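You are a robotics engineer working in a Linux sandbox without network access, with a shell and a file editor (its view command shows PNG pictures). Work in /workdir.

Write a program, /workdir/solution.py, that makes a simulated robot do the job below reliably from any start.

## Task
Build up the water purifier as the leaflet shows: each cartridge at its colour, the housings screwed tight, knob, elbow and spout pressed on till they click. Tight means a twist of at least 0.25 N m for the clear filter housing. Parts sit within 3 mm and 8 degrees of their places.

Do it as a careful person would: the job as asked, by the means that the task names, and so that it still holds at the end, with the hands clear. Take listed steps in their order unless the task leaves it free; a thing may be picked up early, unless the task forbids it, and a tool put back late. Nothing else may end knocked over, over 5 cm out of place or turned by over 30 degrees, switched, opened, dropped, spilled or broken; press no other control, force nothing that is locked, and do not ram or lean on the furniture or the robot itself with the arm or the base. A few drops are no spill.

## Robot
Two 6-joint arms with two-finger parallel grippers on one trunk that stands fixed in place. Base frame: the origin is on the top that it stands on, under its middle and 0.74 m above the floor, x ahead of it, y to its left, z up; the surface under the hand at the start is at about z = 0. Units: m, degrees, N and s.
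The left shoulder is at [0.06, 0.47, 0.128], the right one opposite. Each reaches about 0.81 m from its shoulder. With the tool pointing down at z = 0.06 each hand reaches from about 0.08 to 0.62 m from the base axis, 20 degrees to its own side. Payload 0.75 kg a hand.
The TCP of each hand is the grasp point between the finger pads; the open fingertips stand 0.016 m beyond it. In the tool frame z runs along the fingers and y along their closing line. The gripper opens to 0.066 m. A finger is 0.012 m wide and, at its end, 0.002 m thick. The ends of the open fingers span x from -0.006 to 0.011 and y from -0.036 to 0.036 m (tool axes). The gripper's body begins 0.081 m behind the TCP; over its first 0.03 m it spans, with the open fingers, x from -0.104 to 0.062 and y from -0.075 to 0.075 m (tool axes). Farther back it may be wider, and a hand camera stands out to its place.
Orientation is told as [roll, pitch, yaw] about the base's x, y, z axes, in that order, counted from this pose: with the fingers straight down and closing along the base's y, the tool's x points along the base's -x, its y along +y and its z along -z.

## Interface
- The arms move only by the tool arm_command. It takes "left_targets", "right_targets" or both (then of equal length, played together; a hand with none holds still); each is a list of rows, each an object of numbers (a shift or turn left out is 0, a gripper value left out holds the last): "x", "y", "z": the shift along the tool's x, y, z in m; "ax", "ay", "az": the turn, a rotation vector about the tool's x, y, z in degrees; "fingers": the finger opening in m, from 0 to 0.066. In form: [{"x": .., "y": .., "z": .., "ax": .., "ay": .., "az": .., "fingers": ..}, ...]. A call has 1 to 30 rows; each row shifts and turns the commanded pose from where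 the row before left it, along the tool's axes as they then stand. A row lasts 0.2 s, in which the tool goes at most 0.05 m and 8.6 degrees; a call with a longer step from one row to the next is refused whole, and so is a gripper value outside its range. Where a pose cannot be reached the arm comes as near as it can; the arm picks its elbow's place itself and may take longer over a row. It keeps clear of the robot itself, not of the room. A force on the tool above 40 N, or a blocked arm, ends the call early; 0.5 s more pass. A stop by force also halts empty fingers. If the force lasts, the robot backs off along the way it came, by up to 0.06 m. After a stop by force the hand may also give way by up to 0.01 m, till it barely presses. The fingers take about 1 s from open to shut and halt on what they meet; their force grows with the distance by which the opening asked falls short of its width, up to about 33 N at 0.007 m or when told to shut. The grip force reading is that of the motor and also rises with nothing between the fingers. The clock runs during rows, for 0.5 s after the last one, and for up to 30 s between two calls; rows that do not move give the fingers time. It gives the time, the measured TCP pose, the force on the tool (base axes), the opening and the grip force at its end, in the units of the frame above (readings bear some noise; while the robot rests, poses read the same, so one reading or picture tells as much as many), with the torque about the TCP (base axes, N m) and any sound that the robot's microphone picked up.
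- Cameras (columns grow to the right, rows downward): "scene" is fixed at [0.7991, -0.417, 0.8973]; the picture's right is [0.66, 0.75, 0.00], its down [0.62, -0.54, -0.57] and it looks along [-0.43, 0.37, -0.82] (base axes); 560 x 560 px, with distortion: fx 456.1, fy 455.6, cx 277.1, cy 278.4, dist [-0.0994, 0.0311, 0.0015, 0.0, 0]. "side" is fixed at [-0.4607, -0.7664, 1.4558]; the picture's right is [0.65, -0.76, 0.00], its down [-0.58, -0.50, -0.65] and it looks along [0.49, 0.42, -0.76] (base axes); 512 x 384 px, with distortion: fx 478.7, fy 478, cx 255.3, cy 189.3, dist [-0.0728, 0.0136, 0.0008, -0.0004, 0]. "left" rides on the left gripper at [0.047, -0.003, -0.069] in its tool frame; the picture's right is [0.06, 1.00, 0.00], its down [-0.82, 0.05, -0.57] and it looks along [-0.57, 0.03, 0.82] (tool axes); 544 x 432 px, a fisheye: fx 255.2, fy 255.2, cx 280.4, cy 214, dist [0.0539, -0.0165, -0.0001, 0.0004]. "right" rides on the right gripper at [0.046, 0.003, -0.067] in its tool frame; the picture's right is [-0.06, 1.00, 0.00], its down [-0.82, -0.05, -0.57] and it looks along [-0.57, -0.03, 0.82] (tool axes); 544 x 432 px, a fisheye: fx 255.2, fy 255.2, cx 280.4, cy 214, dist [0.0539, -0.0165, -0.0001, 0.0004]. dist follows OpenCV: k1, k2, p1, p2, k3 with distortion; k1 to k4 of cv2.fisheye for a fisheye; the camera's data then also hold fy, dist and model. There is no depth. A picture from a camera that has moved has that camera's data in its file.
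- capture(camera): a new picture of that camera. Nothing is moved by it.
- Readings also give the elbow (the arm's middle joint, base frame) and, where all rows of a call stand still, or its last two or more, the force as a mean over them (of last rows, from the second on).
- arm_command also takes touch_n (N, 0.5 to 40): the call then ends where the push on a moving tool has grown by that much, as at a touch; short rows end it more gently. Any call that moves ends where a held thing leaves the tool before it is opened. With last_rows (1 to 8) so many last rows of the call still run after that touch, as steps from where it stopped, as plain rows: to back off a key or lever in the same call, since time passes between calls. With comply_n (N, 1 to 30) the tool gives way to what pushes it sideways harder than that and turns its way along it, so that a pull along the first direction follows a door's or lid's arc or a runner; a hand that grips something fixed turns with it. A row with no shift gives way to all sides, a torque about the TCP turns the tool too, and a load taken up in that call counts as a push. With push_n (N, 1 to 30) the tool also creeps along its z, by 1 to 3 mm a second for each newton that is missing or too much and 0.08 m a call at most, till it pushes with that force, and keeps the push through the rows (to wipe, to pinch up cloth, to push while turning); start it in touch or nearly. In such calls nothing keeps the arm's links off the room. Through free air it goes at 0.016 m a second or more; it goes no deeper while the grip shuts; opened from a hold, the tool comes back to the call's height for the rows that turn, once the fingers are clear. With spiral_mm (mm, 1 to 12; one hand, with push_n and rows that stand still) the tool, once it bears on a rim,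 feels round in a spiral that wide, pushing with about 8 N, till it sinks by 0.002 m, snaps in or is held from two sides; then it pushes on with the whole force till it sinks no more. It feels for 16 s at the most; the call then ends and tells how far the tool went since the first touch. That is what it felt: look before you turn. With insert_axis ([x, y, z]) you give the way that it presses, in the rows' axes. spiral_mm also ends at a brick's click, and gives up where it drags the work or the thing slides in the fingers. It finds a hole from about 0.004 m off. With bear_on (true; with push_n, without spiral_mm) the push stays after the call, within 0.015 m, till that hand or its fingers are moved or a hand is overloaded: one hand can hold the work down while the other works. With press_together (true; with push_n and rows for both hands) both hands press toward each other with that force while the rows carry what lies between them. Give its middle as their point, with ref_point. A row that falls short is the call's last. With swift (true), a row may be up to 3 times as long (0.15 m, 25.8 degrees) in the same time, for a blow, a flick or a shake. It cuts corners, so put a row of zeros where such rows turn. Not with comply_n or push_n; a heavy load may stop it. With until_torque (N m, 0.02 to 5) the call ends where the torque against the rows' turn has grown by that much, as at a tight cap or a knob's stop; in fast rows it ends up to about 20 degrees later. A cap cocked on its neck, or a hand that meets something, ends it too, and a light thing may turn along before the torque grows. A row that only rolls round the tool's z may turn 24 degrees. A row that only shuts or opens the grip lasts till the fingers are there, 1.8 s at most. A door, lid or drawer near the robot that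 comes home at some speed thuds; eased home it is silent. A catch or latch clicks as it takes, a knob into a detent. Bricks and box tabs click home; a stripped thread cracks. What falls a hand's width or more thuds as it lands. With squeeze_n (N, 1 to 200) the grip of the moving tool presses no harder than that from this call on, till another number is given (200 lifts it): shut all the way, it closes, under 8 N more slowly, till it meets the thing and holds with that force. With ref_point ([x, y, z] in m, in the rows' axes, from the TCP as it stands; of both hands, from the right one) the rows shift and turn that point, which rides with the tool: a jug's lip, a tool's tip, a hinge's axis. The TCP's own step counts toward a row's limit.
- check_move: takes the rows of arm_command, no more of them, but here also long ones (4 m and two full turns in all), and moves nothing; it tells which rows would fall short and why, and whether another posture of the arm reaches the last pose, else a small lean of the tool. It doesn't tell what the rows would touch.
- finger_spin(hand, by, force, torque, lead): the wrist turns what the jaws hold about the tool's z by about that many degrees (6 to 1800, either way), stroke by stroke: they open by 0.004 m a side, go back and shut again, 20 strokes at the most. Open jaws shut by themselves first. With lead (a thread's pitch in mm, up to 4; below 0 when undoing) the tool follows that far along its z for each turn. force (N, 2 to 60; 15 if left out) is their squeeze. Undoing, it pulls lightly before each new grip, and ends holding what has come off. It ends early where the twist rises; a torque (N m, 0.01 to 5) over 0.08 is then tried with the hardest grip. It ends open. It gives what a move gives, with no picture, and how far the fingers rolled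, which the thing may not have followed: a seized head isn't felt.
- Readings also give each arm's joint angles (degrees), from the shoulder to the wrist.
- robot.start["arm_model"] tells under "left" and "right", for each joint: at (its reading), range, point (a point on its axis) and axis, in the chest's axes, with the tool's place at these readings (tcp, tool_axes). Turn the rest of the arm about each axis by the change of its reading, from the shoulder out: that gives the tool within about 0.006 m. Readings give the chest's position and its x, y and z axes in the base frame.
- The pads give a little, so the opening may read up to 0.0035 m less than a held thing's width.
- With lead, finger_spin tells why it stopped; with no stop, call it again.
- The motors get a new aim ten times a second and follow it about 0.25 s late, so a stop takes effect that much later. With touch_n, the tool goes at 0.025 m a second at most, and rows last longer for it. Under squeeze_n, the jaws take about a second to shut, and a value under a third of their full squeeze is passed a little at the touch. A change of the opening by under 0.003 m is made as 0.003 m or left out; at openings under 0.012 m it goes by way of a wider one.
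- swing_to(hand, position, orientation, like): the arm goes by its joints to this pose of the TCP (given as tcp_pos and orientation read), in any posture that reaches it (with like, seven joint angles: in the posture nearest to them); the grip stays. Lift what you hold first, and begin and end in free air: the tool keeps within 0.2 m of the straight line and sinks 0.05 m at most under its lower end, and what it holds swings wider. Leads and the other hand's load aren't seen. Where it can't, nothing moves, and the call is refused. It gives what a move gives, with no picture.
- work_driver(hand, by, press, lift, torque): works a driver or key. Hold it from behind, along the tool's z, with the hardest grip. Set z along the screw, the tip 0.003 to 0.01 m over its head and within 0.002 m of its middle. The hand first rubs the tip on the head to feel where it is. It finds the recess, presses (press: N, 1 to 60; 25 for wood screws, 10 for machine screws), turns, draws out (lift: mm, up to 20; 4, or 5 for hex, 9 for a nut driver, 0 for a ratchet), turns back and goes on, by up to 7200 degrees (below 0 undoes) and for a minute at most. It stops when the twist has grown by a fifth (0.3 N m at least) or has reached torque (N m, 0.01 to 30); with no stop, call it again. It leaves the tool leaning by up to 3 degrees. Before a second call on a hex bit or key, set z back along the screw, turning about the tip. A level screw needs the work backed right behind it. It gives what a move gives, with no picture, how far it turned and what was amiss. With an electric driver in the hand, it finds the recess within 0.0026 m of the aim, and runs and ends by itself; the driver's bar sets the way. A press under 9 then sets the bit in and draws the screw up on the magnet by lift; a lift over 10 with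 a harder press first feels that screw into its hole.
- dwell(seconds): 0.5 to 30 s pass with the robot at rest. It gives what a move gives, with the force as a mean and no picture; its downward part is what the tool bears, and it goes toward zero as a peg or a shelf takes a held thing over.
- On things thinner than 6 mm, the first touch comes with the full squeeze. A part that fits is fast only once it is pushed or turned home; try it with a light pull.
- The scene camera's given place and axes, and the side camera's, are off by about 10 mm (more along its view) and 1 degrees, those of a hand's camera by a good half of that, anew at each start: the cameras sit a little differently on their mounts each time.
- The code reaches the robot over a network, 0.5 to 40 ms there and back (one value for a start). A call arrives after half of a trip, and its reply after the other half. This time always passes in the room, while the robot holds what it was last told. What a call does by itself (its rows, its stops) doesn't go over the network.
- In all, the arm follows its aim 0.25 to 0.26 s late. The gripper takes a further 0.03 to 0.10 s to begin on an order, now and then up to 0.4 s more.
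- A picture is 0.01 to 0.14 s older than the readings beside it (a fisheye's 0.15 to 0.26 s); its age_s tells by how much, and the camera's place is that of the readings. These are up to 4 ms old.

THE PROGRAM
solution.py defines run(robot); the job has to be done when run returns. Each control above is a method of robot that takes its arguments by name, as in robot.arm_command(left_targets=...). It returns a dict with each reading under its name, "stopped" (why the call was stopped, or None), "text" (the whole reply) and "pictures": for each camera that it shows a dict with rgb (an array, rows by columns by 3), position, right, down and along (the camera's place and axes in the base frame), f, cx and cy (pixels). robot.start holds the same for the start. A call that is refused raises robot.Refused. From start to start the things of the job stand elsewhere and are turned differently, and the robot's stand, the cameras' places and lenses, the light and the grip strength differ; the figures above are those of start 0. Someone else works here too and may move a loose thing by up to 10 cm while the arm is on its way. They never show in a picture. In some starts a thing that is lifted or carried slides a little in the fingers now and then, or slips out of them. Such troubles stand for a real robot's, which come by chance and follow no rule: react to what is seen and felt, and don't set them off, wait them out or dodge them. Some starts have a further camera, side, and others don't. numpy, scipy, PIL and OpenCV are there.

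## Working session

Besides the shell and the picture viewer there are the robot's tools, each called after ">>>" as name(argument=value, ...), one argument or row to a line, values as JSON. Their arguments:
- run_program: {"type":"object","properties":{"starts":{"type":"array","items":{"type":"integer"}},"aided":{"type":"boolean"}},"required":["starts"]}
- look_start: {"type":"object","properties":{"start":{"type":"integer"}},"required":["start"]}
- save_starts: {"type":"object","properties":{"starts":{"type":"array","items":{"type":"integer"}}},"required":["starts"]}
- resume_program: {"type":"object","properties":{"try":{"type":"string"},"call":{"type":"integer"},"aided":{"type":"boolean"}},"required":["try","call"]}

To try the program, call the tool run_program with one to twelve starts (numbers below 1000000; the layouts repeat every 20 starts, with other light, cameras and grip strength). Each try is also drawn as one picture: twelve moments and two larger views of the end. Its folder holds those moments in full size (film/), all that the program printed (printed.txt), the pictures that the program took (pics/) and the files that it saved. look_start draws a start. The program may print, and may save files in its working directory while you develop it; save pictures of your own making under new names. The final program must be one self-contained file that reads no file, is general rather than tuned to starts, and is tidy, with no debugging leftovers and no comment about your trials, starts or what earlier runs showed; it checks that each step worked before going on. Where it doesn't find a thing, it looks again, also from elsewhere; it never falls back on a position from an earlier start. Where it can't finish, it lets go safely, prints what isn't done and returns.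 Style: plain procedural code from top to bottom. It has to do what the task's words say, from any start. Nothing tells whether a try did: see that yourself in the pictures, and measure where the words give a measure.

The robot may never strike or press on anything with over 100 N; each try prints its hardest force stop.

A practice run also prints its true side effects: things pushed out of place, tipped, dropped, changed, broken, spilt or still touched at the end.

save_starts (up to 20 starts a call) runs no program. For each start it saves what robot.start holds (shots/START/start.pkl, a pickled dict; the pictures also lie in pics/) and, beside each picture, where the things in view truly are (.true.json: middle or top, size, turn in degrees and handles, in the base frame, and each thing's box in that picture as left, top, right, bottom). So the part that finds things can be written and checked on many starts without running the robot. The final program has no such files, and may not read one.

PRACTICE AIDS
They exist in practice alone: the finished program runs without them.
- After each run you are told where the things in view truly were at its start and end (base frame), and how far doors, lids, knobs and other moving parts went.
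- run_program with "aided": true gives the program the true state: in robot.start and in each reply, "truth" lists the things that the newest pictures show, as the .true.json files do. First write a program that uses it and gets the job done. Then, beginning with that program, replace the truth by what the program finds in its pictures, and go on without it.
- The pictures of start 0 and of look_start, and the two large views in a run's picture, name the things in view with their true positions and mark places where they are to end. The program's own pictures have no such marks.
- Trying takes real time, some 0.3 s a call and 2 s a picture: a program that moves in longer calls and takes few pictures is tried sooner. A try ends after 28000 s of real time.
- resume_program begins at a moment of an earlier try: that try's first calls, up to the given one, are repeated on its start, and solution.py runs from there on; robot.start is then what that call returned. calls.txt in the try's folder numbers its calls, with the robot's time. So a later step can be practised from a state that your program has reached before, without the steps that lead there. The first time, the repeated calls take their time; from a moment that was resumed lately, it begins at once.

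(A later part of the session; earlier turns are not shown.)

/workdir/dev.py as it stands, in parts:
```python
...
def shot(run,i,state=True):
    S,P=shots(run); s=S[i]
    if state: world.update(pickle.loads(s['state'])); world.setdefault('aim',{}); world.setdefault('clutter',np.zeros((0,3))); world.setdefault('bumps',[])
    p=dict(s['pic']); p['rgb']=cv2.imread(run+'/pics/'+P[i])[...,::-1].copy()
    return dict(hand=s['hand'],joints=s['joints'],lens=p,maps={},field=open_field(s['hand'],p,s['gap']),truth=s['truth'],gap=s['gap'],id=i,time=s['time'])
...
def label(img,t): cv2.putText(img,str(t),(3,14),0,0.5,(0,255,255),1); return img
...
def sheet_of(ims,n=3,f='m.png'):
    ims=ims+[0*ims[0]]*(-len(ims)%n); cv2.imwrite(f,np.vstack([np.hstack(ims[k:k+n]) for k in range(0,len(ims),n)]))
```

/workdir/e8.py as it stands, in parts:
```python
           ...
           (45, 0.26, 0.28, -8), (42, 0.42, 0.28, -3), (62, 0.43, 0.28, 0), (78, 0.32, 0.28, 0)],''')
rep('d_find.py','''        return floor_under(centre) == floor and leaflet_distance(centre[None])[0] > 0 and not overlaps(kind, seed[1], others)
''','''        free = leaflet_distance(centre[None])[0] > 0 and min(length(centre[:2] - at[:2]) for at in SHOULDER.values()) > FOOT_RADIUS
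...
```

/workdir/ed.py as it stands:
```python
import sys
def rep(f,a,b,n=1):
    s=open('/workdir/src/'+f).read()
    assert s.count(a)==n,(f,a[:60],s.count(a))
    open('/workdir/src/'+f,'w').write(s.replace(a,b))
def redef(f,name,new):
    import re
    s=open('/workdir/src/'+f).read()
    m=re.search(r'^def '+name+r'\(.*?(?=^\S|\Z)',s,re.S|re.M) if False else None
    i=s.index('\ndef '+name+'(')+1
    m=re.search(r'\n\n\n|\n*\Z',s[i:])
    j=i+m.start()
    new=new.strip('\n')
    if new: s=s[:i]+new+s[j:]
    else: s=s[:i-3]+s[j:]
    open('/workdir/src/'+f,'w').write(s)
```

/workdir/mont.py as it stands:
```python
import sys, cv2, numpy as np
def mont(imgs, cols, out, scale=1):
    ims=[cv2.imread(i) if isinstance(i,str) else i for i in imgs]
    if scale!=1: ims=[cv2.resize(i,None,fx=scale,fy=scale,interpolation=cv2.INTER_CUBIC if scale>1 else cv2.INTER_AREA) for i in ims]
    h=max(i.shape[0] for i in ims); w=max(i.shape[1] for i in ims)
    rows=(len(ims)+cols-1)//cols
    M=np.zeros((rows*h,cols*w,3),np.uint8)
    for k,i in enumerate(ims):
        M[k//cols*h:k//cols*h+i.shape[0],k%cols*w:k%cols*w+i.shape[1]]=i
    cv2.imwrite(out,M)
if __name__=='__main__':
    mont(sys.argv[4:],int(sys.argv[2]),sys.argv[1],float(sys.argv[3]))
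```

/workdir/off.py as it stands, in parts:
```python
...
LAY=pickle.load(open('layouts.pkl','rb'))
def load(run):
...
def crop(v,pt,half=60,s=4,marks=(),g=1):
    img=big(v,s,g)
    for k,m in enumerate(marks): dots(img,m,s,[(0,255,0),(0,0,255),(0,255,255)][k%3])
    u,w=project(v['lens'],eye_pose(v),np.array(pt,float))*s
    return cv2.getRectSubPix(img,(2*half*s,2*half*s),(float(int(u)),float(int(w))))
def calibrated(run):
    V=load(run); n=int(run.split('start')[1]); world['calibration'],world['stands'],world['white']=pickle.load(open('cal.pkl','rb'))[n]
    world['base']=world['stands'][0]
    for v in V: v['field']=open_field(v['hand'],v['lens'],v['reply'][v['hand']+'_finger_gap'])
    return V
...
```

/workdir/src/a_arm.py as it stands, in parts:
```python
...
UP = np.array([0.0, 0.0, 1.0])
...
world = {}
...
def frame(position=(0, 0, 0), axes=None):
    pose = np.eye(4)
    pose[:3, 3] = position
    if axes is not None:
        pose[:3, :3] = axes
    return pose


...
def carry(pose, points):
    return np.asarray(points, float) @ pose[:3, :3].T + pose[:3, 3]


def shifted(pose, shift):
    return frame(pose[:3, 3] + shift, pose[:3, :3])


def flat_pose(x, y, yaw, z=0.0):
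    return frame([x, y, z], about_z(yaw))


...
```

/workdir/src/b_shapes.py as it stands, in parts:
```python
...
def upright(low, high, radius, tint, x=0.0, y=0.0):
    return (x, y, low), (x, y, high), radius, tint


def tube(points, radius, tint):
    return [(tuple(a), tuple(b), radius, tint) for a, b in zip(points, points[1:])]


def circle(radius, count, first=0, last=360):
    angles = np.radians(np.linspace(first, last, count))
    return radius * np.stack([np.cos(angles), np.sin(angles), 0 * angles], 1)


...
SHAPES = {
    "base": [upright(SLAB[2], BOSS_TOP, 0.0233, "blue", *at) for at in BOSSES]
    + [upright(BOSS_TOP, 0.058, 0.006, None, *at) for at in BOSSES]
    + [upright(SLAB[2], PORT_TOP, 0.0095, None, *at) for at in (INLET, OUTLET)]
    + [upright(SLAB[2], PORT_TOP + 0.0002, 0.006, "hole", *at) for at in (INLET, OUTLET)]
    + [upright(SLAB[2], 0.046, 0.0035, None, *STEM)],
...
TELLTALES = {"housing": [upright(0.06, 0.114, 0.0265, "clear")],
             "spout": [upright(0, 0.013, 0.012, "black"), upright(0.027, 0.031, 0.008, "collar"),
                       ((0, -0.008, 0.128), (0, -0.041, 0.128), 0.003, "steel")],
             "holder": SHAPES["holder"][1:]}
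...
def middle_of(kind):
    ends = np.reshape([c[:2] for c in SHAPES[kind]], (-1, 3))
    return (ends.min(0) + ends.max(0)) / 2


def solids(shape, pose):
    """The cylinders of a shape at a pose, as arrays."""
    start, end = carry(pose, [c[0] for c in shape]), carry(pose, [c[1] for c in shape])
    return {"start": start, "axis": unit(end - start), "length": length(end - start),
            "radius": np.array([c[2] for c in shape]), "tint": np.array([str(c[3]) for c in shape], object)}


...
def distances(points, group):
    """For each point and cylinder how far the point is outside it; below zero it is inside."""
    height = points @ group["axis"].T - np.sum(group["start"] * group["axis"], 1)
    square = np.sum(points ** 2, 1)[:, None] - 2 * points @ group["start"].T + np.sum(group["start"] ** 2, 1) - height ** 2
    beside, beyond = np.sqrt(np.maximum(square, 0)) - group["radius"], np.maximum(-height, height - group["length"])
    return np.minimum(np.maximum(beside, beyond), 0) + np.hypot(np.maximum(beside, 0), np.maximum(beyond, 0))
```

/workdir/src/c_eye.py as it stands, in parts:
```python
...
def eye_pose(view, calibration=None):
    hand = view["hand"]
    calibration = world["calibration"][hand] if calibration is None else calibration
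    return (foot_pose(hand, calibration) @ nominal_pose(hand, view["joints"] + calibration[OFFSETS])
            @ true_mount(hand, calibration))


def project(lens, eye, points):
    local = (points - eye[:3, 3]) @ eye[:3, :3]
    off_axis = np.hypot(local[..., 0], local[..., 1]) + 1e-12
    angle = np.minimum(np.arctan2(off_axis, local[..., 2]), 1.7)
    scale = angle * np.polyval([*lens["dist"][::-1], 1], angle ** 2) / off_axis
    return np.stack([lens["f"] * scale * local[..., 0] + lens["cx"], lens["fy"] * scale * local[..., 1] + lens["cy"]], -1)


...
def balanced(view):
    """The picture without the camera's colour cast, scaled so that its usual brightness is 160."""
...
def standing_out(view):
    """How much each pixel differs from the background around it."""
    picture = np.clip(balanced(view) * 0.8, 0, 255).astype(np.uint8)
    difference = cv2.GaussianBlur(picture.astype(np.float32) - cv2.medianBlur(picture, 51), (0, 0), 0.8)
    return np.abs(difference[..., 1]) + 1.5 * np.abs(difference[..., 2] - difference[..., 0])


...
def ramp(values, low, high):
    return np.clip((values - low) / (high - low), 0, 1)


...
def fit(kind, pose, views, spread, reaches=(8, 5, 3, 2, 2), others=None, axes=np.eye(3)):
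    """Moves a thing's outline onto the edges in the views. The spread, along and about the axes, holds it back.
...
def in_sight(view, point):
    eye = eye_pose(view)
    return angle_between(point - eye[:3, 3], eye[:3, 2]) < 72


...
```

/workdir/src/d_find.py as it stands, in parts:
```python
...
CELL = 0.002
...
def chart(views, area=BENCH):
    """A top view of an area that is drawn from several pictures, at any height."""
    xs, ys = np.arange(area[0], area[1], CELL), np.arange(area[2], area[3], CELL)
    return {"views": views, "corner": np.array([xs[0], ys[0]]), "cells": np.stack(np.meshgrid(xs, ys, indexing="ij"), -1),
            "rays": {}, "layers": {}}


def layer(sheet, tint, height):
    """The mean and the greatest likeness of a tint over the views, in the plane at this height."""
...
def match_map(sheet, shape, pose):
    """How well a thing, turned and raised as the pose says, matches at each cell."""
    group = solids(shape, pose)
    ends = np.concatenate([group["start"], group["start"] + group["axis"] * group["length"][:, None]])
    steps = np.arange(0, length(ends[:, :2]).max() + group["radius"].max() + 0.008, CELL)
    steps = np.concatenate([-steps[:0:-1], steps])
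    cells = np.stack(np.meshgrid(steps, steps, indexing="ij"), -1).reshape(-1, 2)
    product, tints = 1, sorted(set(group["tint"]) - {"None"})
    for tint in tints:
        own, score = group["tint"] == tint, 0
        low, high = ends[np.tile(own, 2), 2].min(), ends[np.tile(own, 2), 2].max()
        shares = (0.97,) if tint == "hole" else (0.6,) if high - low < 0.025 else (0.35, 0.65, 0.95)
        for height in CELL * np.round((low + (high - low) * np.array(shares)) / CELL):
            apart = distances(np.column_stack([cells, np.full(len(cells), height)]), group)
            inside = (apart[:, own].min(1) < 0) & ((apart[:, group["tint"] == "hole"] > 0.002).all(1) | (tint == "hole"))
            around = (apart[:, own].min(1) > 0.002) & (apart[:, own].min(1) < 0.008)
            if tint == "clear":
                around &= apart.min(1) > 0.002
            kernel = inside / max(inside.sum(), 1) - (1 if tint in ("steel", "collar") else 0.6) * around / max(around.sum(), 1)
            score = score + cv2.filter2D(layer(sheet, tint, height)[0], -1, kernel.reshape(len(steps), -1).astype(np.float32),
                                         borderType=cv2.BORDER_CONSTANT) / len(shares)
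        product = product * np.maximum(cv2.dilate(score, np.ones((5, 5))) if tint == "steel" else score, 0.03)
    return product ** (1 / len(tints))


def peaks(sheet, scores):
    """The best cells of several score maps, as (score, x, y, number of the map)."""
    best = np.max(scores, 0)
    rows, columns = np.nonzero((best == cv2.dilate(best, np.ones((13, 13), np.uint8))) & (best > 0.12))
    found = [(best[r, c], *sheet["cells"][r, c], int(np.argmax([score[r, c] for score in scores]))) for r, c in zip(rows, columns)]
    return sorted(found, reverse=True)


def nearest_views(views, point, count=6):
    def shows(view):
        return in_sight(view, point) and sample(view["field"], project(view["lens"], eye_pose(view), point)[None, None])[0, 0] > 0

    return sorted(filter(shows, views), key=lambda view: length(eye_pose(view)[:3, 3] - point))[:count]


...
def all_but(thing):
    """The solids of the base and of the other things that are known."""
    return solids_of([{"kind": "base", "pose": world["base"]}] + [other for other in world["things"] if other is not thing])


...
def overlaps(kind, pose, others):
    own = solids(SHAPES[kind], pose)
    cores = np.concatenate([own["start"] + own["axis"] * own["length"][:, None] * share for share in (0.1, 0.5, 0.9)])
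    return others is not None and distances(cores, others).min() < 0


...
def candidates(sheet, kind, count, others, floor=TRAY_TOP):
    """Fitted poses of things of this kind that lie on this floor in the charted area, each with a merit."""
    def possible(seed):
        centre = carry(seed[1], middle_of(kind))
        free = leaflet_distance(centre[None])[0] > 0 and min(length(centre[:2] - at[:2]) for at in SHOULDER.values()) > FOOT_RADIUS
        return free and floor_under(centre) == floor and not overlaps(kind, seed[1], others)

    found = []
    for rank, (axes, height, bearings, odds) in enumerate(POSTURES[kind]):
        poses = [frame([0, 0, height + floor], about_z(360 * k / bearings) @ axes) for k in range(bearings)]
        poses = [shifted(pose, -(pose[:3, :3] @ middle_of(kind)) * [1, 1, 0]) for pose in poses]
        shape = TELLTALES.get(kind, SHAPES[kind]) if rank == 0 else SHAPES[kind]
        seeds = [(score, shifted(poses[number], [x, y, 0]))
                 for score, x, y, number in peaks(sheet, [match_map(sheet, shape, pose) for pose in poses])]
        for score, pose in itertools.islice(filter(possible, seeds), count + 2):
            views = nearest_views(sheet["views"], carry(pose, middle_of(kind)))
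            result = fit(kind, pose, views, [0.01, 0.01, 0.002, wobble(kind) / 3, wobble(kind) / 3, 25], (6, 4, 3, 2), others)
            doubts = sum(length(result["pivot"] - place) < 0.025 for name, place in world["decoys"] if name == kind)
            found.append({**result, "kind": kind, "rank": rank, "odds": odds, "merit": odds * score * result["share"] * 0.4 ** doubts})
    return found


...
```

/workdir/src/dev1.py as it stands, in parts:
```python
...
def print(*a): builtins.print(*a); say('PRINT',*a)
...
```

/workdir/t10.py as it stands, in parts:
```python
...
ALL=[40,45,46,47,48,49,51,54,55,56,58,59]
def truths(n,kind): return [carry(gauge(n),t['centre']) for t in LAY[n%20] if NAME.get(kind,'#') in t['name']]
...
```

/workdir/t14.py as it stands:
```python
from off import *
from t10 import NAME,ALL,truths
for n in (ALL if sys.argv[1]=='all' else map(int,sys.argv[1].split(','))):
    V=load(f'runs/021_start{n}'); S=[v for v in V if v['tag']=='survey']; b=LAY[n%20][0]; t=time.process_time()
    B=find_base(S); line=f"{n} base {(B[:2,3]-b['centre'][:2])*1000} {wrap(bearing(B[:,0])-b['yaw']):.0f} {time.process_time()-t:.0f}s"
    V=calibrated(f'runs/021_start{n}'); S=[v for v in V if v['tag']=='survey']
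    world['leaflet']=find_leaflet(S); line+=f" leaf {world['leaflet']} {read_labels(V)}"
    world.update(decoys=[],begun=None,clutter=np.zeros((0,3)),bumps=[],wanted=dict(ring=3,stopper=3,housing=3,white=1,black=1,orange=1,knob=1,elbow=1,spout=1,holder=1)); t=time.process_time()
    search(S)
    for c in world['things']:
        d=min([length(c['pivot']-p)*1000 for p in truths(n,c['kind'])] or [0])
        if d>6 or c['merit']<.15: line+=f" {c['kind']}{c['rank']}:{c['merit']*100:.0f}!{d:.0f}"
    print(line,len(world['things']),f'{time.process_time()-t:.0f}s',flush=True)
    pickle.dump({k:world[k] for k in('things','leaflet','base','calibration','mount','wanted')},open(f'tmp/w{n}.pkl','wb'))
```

```bash
cd /workdir && cut -c1-600 $(ls -d runs/*_start74 | tail -1)/out.txt
```

```text
 121.3 calibrated 19 rms 0.67 base [406.3  69.5] -88.9 | true [404.  72.] -88
 121.3 search #0 hous0:0.42@[ 479. -317.] hous0:0.41@[ 480. -141.] hous1:0.36@[ 458. -216.] blac0:0.52@[460. 266.] oran0:0.47@[509. 477.] whit0:0.27@[524. 390.] ring0:0.93@[314. 295.] ring0:0.89@[315. 383.] ring0:0.88@[315. 472.] stop0:0.92@[438. 326.] stop0:0.80@[516.  67.] stop0:0.77@[392. 438.] elbo2:0.76@[ 384. -296.] spou0:0.29@[ 358. -158.] knob0:0.46@[ 170. -386.]
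 184.3 search #38 hous0:0.40@[ 481. -141.] hous0:0.34@[ 480. -316.] hous1:0.33@[ 458. -216.] blac0:0.50@[460. 266.] oran0:0.42@[509. 477.] whit0:0.27@[525. 390.] ring0:0.93@[313. 295.] ring0:0.92@[315. 472.] ring0:0.91@[315. 383.] stop0:0.82@[516.  67.] stop0:0.76@[392. 438.] elbo2:0.75@[ 384. -296.] stop0:0.65@[438. 326.] spou0:0.29@[ 358. -158.] knob0:0.24@[529. 460.]
 204.8  examine #56 False knob [529.2 461.   12.7] y-0 t0 | err [356.9 847.4   2.7] y55.0 t0 share 0.48  [('knob', 0.28, 11), ('knob', 0.08, 2), ('knob', 0.24, 5), ('knob', 0.0, 0), ('knob', 0.12, 6)]
 252.5 search #58 hous0:0.41@[ 481. -141.] hous0:0.35@[ 480. -316.] hous1:0.30@[ 457. -216.] blac0:0.51@[460. 266.] oran0:0.43@[509. 477.] whit0:0.28@[525. 390.] ring0:0.94@[314. 295.] ring0:0.92@[315. 472.] ring0:0.92@[315. 383.] stop0:0.87@[516.  66.] stop0:0.81@[392. 438.] elbo2:0.74@[ 384. -296.] stop0:0.65@[438. 326.] spou0:0.29@[ 358. -158.] knob0:0.19@[153. 433.]
 274.3  examine #76 False knob [153.6 433.4  13.1] y0 t0 | err [-18.7 819.9   3.1] y55.0 t0 share 0.34  [('knob', 0.22, 16), ('knob', 0.23, 7), ('knob', 0.12, 6), ('knob', 0.2, 16), ('knob', 0.2, 16)]
 320.7 search #78 hous0:0.42@[ 481. -141.] hous0:0.41@[ 479. -317.] hous1:0.36@[ 457. -216.] blac0:0.52@[460. 266.] oran0:0.49@[509. 477.] whit0:0.26@[525. 390.] ring0:0.93@[314. 295.] ring0:0.91@[315. 383.] ring0:0.90@[315. 471.] stop0:0.92@[438. 326.] stop0:0.78@[392. 438.] elbo2:0.76@[ 384. -296.] stop0:0.75@[516.  67.] spou0:0.30@[ 358. -158.] knob0:0.45@[ 170. -386.]
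 339.6   holders []
 339.6  examine #96 True knob [ 170.1 -385.     8.8] y-0 t0 | err [-2.2  1.5 -1.2] y55.0 t0 share 0.97  
 339.6  plan right cost 0.7 final True tilts 15 15 point [ 0.  0. 15.]
 350.3  picked #98 ('knob', 0.94, 30) knob [ 169.8 -383.6   43.3] y-165 t0 | err [-3.5  1.8 -1.7] y55.0 t0 g 0.0275
```

```bash
cd /workdir && cat > t60.py <<'E'
exec(open('dev.py').read())
R='runs/040_start74'
V=[shot(R,i) for i in range(38,56)]; shot(R,56)
p=np.array([0.17,-0.385,0.01]); ims=[]
for v in V+[shot(R,i,False) for i in (13,96,97)]:
    uv=project(v['lens'],eye_pose(v),p)
    if in_sight(v,p) and 0<uv[1]<432 and v['hand']=='right': ims.append(label(crop(v,p,100,2),v['id']))
sheet_of(ims,5)
sh=chart(V); 
for c in candidates(sh,'knob',4,None): print(c['rank'],(c['pivot']*1e3).round(),round(c['merit'],2),round(c['share'],2))
E
python3 t60.py
```

```text
0 [458. 269.  14.] 0.18 0.33
0 [ 386. -157.   15.] 0.39 0.7
0 [154. 433.  13.] 0.17 0.31
0 [104. 384.  13.] 0.12 0.23
0 [529. 450.  11.] 0.13 0.26
0 [ 487. -165.   14.] 0.07 0.15
1 [152. 425.  17.] 0.16 0.38
1 [528. 452.  19.] 0.09 0.23
1 [457. 272.  17.] 0.1 0.26
1 [109. 383.  18.] 0.11 0.28
1 [ 386. -161.   17.] 0.18 0.47
1 [385. 604.  20.] 0.07 0.2
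```

View /workdir/m.png

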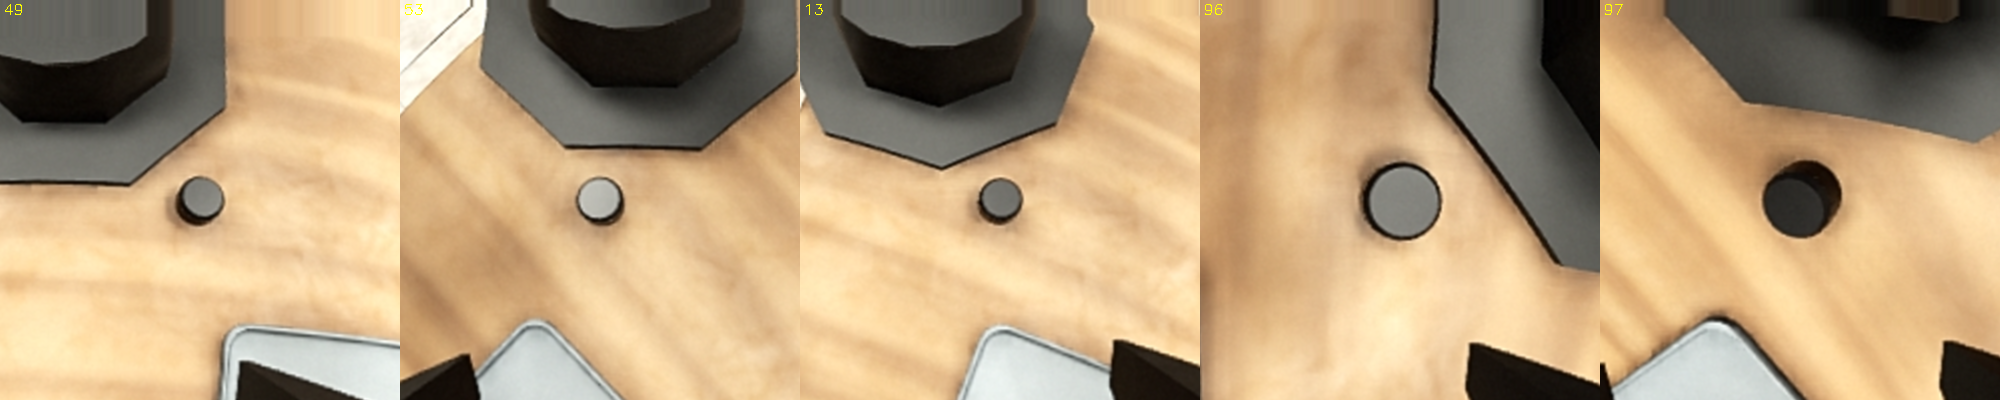

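```bash
cd /workdir && cat >> t60.py <<'E'
def probe(sh,shape,p):
    pose=frame([0,0,0.004]); S=peaks(sh,[match_map(sh,shape,pose)])
    return [(k,round(float(s),2)) for k,(s,x,y,_) in enumerate(S) if np.hypot(x-p[0],y-p[1])<0.012],len(S)
print(probe(sh,SHAPES['knob'],p))
rim=tube(circle(0.0125,13)+0.016*UP,0.002,'black')
print(probe(sh,rim,p))
for v in V:
    if v['id'] in(49,53):
        uv=project(v['lens'],eye_pose(v),p+0.009*UP).astype(int); print(balanced(v)[uv[1],uv[0]-14:uv[0]+15:2,0].round())
E
python3 t60.py | tail -4
```

```text
([(39, 0.38)], 100)
([(16, 0.45)], 110)
[145.  53.  40. 101.  98.  97. 100. 103. 101. 104. 106. 108.  84. 190. 185.]
[172. 168.  82. 164. 158. 159. 158. 156. 155. 153. 152. 150. 137.  34. 166.]
```

```bash
cd /workdir && sed -i 's/ {read_labels(V)}//' t14.py && (python3 t14.py all > a.txt; cat a.txt | cut -c1-200) && python3 - <<'E'
from ed import *
rep('d_find.py','''(1 if tint in ("steel", "collar") else 0.6)''','''(1 if tint in ("steel", "collar", "black") else 0.6)''')
rep('d_find.py','''count + 2):''','''count + (6 if kind in ("knob", "spout") else 2)):''')
rep('d_find.py','''            found.append({**result, "kind": kind, "rank": rank, "odds": odds, "merit": odds * score * result["share"] * 0.4 ** doubts})''','''            merit = odds * score * result["share"] ** (2 if kind == "knob" else 1) * 0.4 ** doubts
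            found.append({**result, "kind": kind, "rank": rank, "odds": odds, "merit": merit})''')
E
python3 t60.py | head -20; python3 t14.py all | cut -c1-200
```

```text
40 base [0.229 4.659] -1 6s leaf [0.558 0.034] 15 11s
45 base [-6.535 -4.046] -5 5s leaf [ 0.558 -0.072] 15 13s
46 base [-6.426 -0.192] -1 6s leaf [0.506 0.032] 15 12s
47 base [9.739 5.383] -3 6s leaf [ 0.506 -0.074] 15 12s
48 base [-10.504 -17.196] -2 5s leaf [0.554 0.082] 15 12s
49 base [-16.083   8.049] 0 5s leaf [ 0.558 -0.014] spout0:12!762 15 11s
51 base [29.385 -6.129] -4 5s leaf [0.502 0.03 ] 15 12s
54 base [-5.664 19.062] 4 6s leaf [0.558 0.078] spout0:19!752 knob0:21!691 15 10s
55 base [0.261 3.521] -1 5s leaf [ 0.502 -0.022] 15 10s
56 base [ 11.406 -36.961] -4 5s leaf [ 0.514 -0.068] 15 11s
58 base [-1.054  7.343] 1 5s leaf [0.504 0.024] housing1:21!12 spout0:35!7 15 12s
59 base [10.269  6.992] -0 5s leaf [ 0.502 -0.072] 15 11s
0 [ 386. -157.   15.] 0.22 0.7
0 [529. 450.  11.] 0.03 0.26
0 [386. 599.  12.] 0.02 0.25
0 [ 412. -200.   12.] 0.01 0.17
0 [ 170. -385.    9.] 0.26 0.86
0 [ 421. -248.   14.] 0.03 0.32
0 [103. 384.  13.] 0.01 0.21
0 [458. 269.  14.] 0.03 0.33
0 [154. 433.  13.] 0.03 0.31
0 [453. -69.  13.] 0.02 0.26
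1 [528. 452.  19.] 0.02 0.23
1 [ 386. -161.   17.] 0.07 0.47
1 [385. 604.  20.] 0.01 0.2
1 [ 405. -200.   17.] 0.01 0.2
1 [ 413. -252.   18.] 0.01 0.19
1 [450. -79.  18.] 0.01 0.19
1 [153. 426.  17.] 0.04 0.39
1 [ 103. -381.   18.] 0.02 0.27
1 [108. 382.  18.] 0.02 0.3
1 [378. -76.  15.] 0.02 0.28
40 base [0.229 4.659] -1 5s leaf [0.558 0.034] 15 12s
45 base [-6.535 -4.046] -5 5s leaf [ 0.558 -0.072] 15 11s
46 base [-6.426 -0.192] -1 5s leaf [0.506 0.032] 15 13s
47 base [9.739 5.383] -3 6s leaf [ 0.506 -0.074] 15 13s
48 base [-10.504 -17.196] -2 5s leaf [0.554 0.082] 15 11s
49 base [-16.083   8.049] 0 4s leaf [ 0.558 -0.014] spout0:11!760 15 12s
51 base [29.385 -6.129] -4 5s leaf [0.502 0.03 ] 15 12s
54 base [-5.664 19.062] 4 5s leaf [0.558 0.078] spout0:17!751 knob0:8!1007 15 13s
55 base [0.261 3.521] -1 6s leaf [ 0.502 -0.022] 15 12s
56 base [ 11.406 -36.961] -4 5s leaf [ 0.514 -0.068] 15 12s
58 base [-1.054  7.343] 1 5s leaf [0.504 0.024] housing1:21!12 spout0:31!7 15 13s
59 base [10.269  6.992] -0 6s leaf [ 0.502 -0.072] 15 12s
```

```bash
cd /workdir && cat > t61.py <<'E'
from off import *
from t10 import truths
ims=[]
for n in (49,54,58,40):
    V=calibrated(f'runs/021_start{n}'); S=[v for v in V if v['tag']=='survey']
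    w=pickle.load(open(f'tmp/w{n}.pkl','rb')); world.update(w); world.update(decoys=[],fitted=[])
    world['things']=[t for t in w['things'] if t['kind'] not in('spout','knob')]
    p=truths(n,'spout')[0]; sp=[t for t in LAY[n%20] if 'spout' in t['name']][0]
    P=flat_pose(0,0,sp['yaw'],0.011); P=shifted(P,(p-carry(P,middle_of('spout')))*[1,1,0])
    sh=chart(S); cell=np.round((p[:2]-sh['corner'])/CELL).astype(int)
    Q=shifted(P,-p*[1,1,0])
    sc=[match_map(sh,[c],Q)[cell[0]-3:cell[0]+4,cell[1]-3:cell[1]+4].max() for c in TELLTALES['spout']]
    poses=[flat_pose(0,0,a,0.011) for a in range(0,360,15)]; poses=[shifted(q,-(q[:3,:3]@middle_of('spout'))*[1,1,0]) for q in poses]
    seeds=peaks(sh,[match_map(sh,TELLTALES['spout'],q) for q in poses])
    views=nearest_views(S,p); r=fit('spout',P,views,[0.01,0.01,0.002,2.7,2.7,25],(6,4,3,2),all_but(None))
    print(n,np.round(sc,2),[(k,round(float(s),2),round(np.hypot(x-p[0],y-p[1])*1e3),a*15) for k,(s,x,y,a) in enumerate(seeds) if np.hypot(x-p[0],y-p[1])<0.05],[round(float(s[0]),2) for s in seeds[:6]],round(r['share'],2),overlaps('spout',P,all_but(None)))
    for v in views[:6]:
        ims.append(crop(v,p*[1,1,0.6],80,2,[project(v['lens'],eye_pose(v),carry(P,[(0,0,0.006),(0,0,0.03),(0,-0.025,0.128)]))]))
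mont(ims,6,'m.png')
E
python3 t61.py
```

```text
49 [0.23 0.5  0.24] [(29, 0.2, 42, 15), (30, 0.19, 11, 240), (38, 0.16, 48, 120)] [0.36, 0.3, 0.27, 0.27, 0.27, 0.27] 0.64 False
54 [0.27 0.57 0.17] [(4, 0.29, 16, 225), (17, 0.23, 45, 105), (23, 0.21, 22, 315), (29, 0.2, 36, 0)] [0.33, 0.33, 0.3, 0.3, 0.29, 0.28] 0.69 False
58 [0.31 0.53 0.43] [(0, 0.39, 4, 270), (6, 0.26, 42, 45), (41, 0.19, 45, 120), (77, 0.17, 26, 195)] [0.39, 0.31, 0.29, 0.26, 0.26, 0.26] 0.63 False
40 [0.36 0.54 0.38] [(0, 0.37, 2, 270), (5, 0.27, 38, 165), (8, 0.26, 36, 0), (61, 0.17, 48, 90)] [0.37, 0.3, 0.29, 0.28, 0.27, 0.27] 0.72 False
```

View /workdir/m.png

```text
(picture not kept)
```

```bash
cd /workdir && cat > t62.py <<'E'
from off import *
from t10 import truths,ALL
def extra(v):
    pic=np.clip(balanced(v)*0.8,0,255).astype(np.uint8); d=cv2.GaussianBlur(pic.astype(np.float32)-cv2.medianBlur(pic,31),(0,0),0.8)
    m=np.abs(d[...,1])+1.5*np.abs(d[...,2]-d[...,0]); red,green,blue=np.moveaxis(balanced(v),2,0); cool=(blue-red)/(blue+red+20)
    v['maps']['like','thin']=(ramp(m,10,30)*ramp(cool,0.12,0.05)).astype(np.float32)
    v['maps']['like','odd']=(ramp(standing_out(v),10,30)*ramp(cool,0.12,0.05)).astype(np.float32)
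    v['maps']['like','dim']=(ramp(-d[...,1],10,35)*ramp(np.abs(cool),0.2,0.1)).astype(np.float32)
def kern(sh,tint,h,cyl,w=1.0):
    steps=np.arange(-30,31)*CELL; cells=np.stack(np.meshgrid(steps,steps,indexing='ij'),-1).reshape(-1,2)
    a=distances(np.column_stack([cells,np.full(len(cells),h)]),cyl).min(1); ins=a<0; ar=(a>0.002)&(a<0.008)
    return cv2.filter2D(layer(sh,tint,h)[0],-1,(ins/ins.sum()-w*ar/ar.sum()).reshape(61,61).astype(np.float32),borderType=cv2.BORDER_CONSTANT)
D=lambda s,k=5:cv2.dilate(s,np.ones((k,k)))
out={}
for n in ALL:
    V=calibrated(f'runs/021_start{n}'); S=[v for v in V if v['tag']=='survey']
    for v in S: extra(v)
    sp=[t for t in LAY[n%20] if 'spout' in t['name']][0]; p=truths(n,'spout')[0]
    P=flat_pose(0,0,sp['yaw'],0.011); foot=p-P[:3,:3]@middle_of('spout'); sh=chart(S); F={}
    I=np.eye(4); col=lambda r:solids([upright(0,1,r,None)],I)
    F['black']=kern(sh,'black',0.018,col(0.012)); F['dim']=kern(sh,'dim',0.016,col(0.012)); F['collar']=kern(sh,'steel',0.04,col(0.008))
    for t in('thin','odd','dim'):
        F['tube'+t]=np.mean([D(kern(sh,t,h,col(0.0045)),k) for h,k in((0.06,3),(0.08,3),(0.1,5))],0)
    for t in('thin','odd','steel'):
        for k in(5,7):
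            F[f'neck{t}{k}']=np.max([D(kern(sh,t,0.138 if t=='steel' else 0.136,solids([((0,-.008,.137),(0,-.041,.137),.0035 if t=='steel' else .0047,None)],flat_pose(0,0,a))),k) for a in range(0,360,15)],0)
    out[n]=F,np.round((foot[:2]-sh['corner'])/CELL).astype(int)
pickle.dump(out,open('tmp/sp.pkl','wb'))
E
python3 t62.py; cat > t63.py <<'E'
import pickle,numpy as np,itertools
out=pickle.load(open('tmp/sp.pkl','rb')); keys=list(out[40][0])
def ratio(ks):
    r=[]
    for n,(F,c) in out.items():
        s=np.prod([np.maximum(F[k],0.03) for k in ks],0)**(1/len(ks)); t=s[c[0]-4:c[0]+5,c[1]-4:c[1]+5].max(); s=s.copy(); s[c[0]-12:c[0]+13,c[1]-12:c[1]+13]=0; r.append(t/s.max())
    return np.array(r)
print('now',ratio(['black','collar','necksteel5']).round(2))
res=[(ratio(ks),ks) for m in(2,3,4) for ks in itertools.combinations(keys,m) if sum('neck' in k for k in ks)<=2]
for r,ks in sorted(res,key=lambda x:-np.sort(x[0])[:2].mean())[:14]: print(ks,r.round(2))
E
python3 t63.py
```

```text
now [1.31 1.55 1.24 1.24 1.19 0.55 1.31 0.94 1.29 1.19 1.29 1.12]
('black', 'collar', 'tubedim') [1.51 1.36 1.58 1.4  1.54 1.02 1.59 1.31 1.64 1.38 1.57 1.55]
('black', 'collar', 'tubedim', 'neckthin5') [1.35 1.53 1.61 1.34 1.5  0.94 1.62 1.27 1.68 1.33 1.6  1.53]
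('black', 'collar', 'tubedim', 'neckthin7') [1.35 1.47 1.58 1.33 1.47 0.93 1.62 1.24 1.68 1.33 1.59 1.46]
('collar', 'tubedim') [1.11 1.31 1.22 1.52 1.43 1.13 1.29 1.05 1.53 1.37 1.24 1.48]
('black', 'dim', 'collar', 'tubedim') [1.53 1.17 1.48 1.29 1.51 0.93 1.41 1.28 1.46 1.15 1.54 1.42]
('collar', 'tubedim', 'neckthin5') [1.18 1.45 1.25 1.42 1.35 0.96 1.33 1.11 1.6  1.27 1.3  1.09]
('black', 'collar', 'tubeodd', 'tubedim') [1.38 1.25 1.46 1.4  1.35 0.94 1.56 1.09 1.5  1.32 1.47 1.54]
('black', 'collar', 'tubethin', 'tubedim') [1.46 1.31 1.45 1.41 1.36 0.94 1.47 1.08 1.46 1.34 1.56 1.46]
('collar', 'tubedim', 'neckthin7') [1.16 1.38 1.21 1.42 1.37 0.94 1.32 1.07 1.59 1.28 1.3  1.09]
('black', 'collar', 'tubedim', 'necksteel7') [1.4  1.55 1.64 1.47 1.42 0.82 1.55 1.18 1.72 1.41 1.71 1.49]
('black', 'collar', 'tubedim', 'necksteel5') [1.39 1.56 1.61 1.46 1.41 0.8  1.54 1.19 1.69 1.33 1.67 1.51]
('black', 'collar', 'tubedim', 'neckodd5') [1.37 1.51 1.51 1.22 1.46 0.79 1.61 1.18 1.67 1.22 1.61 1.34]
('black', 'collar', 'tubedim', 'neckodd7') [1.37 1.43 1.53 1.22 1.46 0.8  1.61 1.16 1.67 1.23 1.61 1.34]
('dim', 'collar', 'tubedim', 'necksteel5') [1.29 1.26 1.36 1.13 1.3  0.94 1.28 1.01 1.38 0.98 1.18 1.33]
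```

```bash
cd /workdir && ls && wc -l src/*.py && cat src/b_shapes.py
```

```text
a.txt
b.txt
b1.pkl
build.py
cal.pkl
dev.py
dfit.py
dv.py
e1.py
e2.py
e3.py
e4.py
e5.py
e6.py
e7.py
e8.py
ed.py
layouts.pkl
lib0.py
lib1.py
lib2.py
m.png
mont.py
off.py
pics
res.sh
runs
shots
solution.py
src
src_bak_031
src_bak_035
start0
t1.py
t10.py
t11.py
t12.py
t13.py
t14.py
t15.py
t2.py
t20.py
t21.py
t21b.py
t22.py
t23.py
t24.py
t25.py
t26.py
t27.py
t3.py
t30.py
t31.py
t32.py
t33.py
t34.py
t35.py
t36.py
t37.py
t38.py
t39.py
t4.py
t40.py
t41.py
t42.py
t43.py
t44.py
t45.py
t46.py
t47.py
t48.py
t49.py
t5.py
t50.py
t51.py
t52.py
t53.py
t54.py
t55.py
t56.py
t57.py
t58.py
t59.py
t6.py
t60.py
t61.py
t62.py
t63.py
t7.py
t8.py
t9.py
tmp
v
x1.py
x_hold.py
x_knob.py
x_peck.py
   311 src/a_arm.py
   114 src/b_shapes.py
   329 src/c_eye.py
   187 src/d_find.py
    42 src/dev0.py
   120 src/dev1.py
   303 src/e_room.py
    10 src/exp_head.py
   146 src/f_plan.py
   160 src/g_base.py
   515 src/h_job.py
  2237 total


# ---------------------------------------------------------------- shapes
# Every thing is a list of cylinders (start, end, radius, tint) in its own frame, z up as it is fitted.

def upright(low, high, radius, tint, x=0.0, y=0.0):
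    return (x, y, low), (x, y, high), radius, tint


def tube(points, radius, tint):
    return [(tuple(a), tuple(b), radius, tint) for a, b in zip(points, points[1:])]


def circle(radius, count, first=0, last=360):
    angles = np.radians(np.linspace(first, last, count))
    return radius * np.stack([np.cos(angles), np.sin(angles), 0 * angles], 1)


SLAB = np.array([0.135, 0.066, 0.030])     # half length, half width and height of the purifier's base
BOSSES = [(-0.088, 0.028), (0.0, 0.028), (0.088, 0.028)]
BOSS_TOP = 0.0435
INLET, STEM, OUTLET = (-0.112, -0.044), (0.0, -0.044), (0.112, -0.044)
PORT_TOP, PLUG_SEAT = 0.043, 0.030

RING_RADIUS, RING_WALL = 0.026, 0.0022
NECK = [(0, 0.0315), (0, 0.1042), (0.0029, 0.1149), (0.0107, 0.1226), (0.0213, 0.1255), (0.0372, 0.1255), (0.045, 0.1223),
        (0.0482, 0.1145), (0.0482, 0.099)]
CARTRIDGES = ("white", "black", "orange")
ROUND = ("ring", "stopper", "housing", "knob", *CARTRIDGES)

SHAPES = {
    "base": [upright(SLAB[2], BOSS_TOP, 0.0233, "blue", *at) for at in BOSSES]
    + [upright(BOSS_TOP, 0.058, 0.006, None, *at) for at in BOSSES]
    + [upright(SLAB[2], PORT_TOP, 0.0095, None, *at) for at in (INLET, OUTLET)]
    + [upright(SLAB[2], PORT_TOP + 0.0002, 0.006, "hole", *at) for at in (INLET, OUTLET)]
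    + [upright(SLAB[2], 0.046, 0.0035, None, *STEM)],
    "ring": tube(circle(RING_RADIUS * 1.0086, 25), RING_WALL, "red"),
    "stopper": [upright(0, 0.008, 0.0065, "blue"), upright(0.008, 0.016, 0.016, "blue"), upright(0.016, 0.018, 0.014, "blue")],
    "housing": [upright(0, 0.0155, 0.028, "blue"), upright(0.0155, 0.1085, 0.027, "clear"), upright(0.1085, 0.112, 0.025, "clear"),
                upright(0.112, 0.114, 0.021, "clear")],
    "knob": [upright(0, 0.017, 0.014, "black"), upright(0.017, 0.019, 0.012, "black")],
    "elbow": [upright(0, 0.0133, 0.0048, "blue"), upright(0.0133, 0.035, 0.0089, "blue"), upright(0.035, 0.036, 0.008, "blue"),
              ((0, 0, 0.0273), (0, -0.024, 0.0273), 0.0063, "blue"), ((0, -0.024, 0.0273), (0, -0.027, 0.0273), 0.0058, None)],
    "spout": [upright(0, 0.0143, 0.005, "collar"), upright(0.0143, 0.0305, 0.0089, "collar"), upright(0.031, 0.0315, 0.008, "steel")]
    + tube([(0, -y, z) for y, z in NECK], 0.0047, "steel"),
    "holder": [upright(0, 0.014, 0.011, "white"), upright(0.001, 0.0142, 0.0055, "hole")],
}
for colour in CARTRIDGES:
    SHAPES[colour] = [upright(0, 0.085, 0.0191, colour), upright(-0.0002, 0.0852, 0.0063, "hole")]

# The parts by which these things show best from above while they stand.
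TELLTALES = {"housing": [upright(0.06, 0.114, 0.0265, "clear")],
             "spout": [upright(0, 0.013, 0.012, "black"), upright(0.027, 0.031, 0.008, "collar"),
                       ((0, -0.008, 0.128), (0, -0.041, 0.128), 0.003, "steel")],
             "holder": SHAPES["holder"][1:]}

# How things rest when they are loose: their turn from upright, their origin's height, the bearings to try, how likely it is.
STANDING, ON_SIDE, ON_HEAD = np.eye(3), about_y(90), about_y(180)
POSTURES = {
    "ring": [(STANDING, 0.0095, 1, 1), (STANDING, 0.002, 1, 1), (STANDING, 0.03, 1, 0.7), (STANDING, 0.042, 1, 0.7)],
    "stopper": [(STANDING, 0, 1, 1), (about_y(37), 0.004, 8, 0.9), (ON_SIDE, 0.016, 8, 0.7), (ON_HEAD, 0.018, 1, 0.4)],
    "housing": [(STANDING, 0, 1, 1), (ON_SIDE, 0.028, 24, 0.7), (ON_HEAD, 0.114, 1, 0.7)],
    "knob": [(STANDING, 0, 1, 1), (ON_SIDE, 0.014, 8, 0.7)],
    "elbow": [(STANDING, 0, 12, 1), (ON_SIDE @ about_z(6), 0.009, 12, 1), (ON_SIDE.T @ about_z(-6), 0.009, 12, 1)],
    "spout": [(STANDING, 0.007, 24, 1), (ON_SIDE, 0.007, 36, 0.5), (ON_SIDE.T, 0.007, 36, 0.5)],
    "holder": [(STANDING, 0, 1, 1)],
    **{colour: [(STANDING, 0, 1, 1), (ON_SIDE, 0.019, 24, 0.7)] for colour in CARTRIDGES},
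}
RESTING = {"ring": POSTURES["ring"][1:2], "stopper": POSTURES["stopper"][::2], "elbow": POSTURES["elbow"][1:],
           "spout": POSTURES["spout"][1:], **{kind: POSTURES[kind][:2] for kind in ("housing", "knob", *CARTRIDGES)}}
LEAST_SHARE = {"housing": 0.45, "stopper": 0.5, "knob": 0.72}    # of its outline that a thing must show, if not the usual 0.6


def shape_of(kind):
    """The base's shape includes what has been fitted to it."""
    return SHAPES[kind] + world["fitted"] if kind == "base" else SHAPES[kind]


def middle_of(kind):
    ends = np.reshape([c[:2] for c in SHAPES[kind]], (-1, 3))
    return (ends.min(0) + ends.max(0)) / 2


def solids(shape, pose):
    """The cylinders of a shape at a pose, as arrays."""
    start, end = carry(pose, [c[0] for c in shape]), carry(pose, [c[1] for c in shape])
    return {"start": start, "axis": unit(end - start), "length": length(end - start),
            "radius": np.array([c[2] for c in shape]), "tint": np.array([str(c[3]) for c in shape], object)}


def joined(groups):
    return {key: np.concatenate([group[key] for group in groups]) for key in groups[0]}


def ray_hits(origin, rays, group):
    """For each ray and cylinder the distance at which the ray enters it, or infinity."""
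    away = origin - group["start"]
    height, slope = np.sum(away * group["axis"], 1), rays @ group["axis"].T
    a = np.maximum(1 - slope ** 2, 1e-9)
    b = rays @ away.T - height * slope
    square = b * b - a * (np.sum(away ** 2, 1) - height ** 2 - group["radius"] ** 2)
    root, slope = np.sqrt(np.maximum(square, 0)), np.where(np.abs(slope) < 1e-9, 1e-9, slope)
    first, second = -height / slope, (group["length"] - height) / slope
    enter = np.maximum((-b - root) / a, np.minimum(first, second))
    leave = np.minimum((-b + root) / a, np.maximum(first, second))
    return np.where((square > 0) & (enter < leave) & (leave > 0), enter, np.inf)


def distances(points, group):
    """For each point and cylinder how far the point is outside it; below zero it is inside."""
    height = points @ group["axis"].T - np.sum(group["start"] * group["axis"], 1)
    square = np.sum(points ** 2, 1)[:, None] - 2 * points @ group["start"].T + np.sum(group["start"] ** 2, 1) - height ** 2
    beside, beyond = np.sqrt(np.maximum(square, 0)) - group["radius"], np.maximum(-height, height - group["length"])
    return np.minimum(np.maximum(beside, beyond), 0) + np.hypot(np.maximum(beside, 0), np.maximum(beyond, 0))
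```

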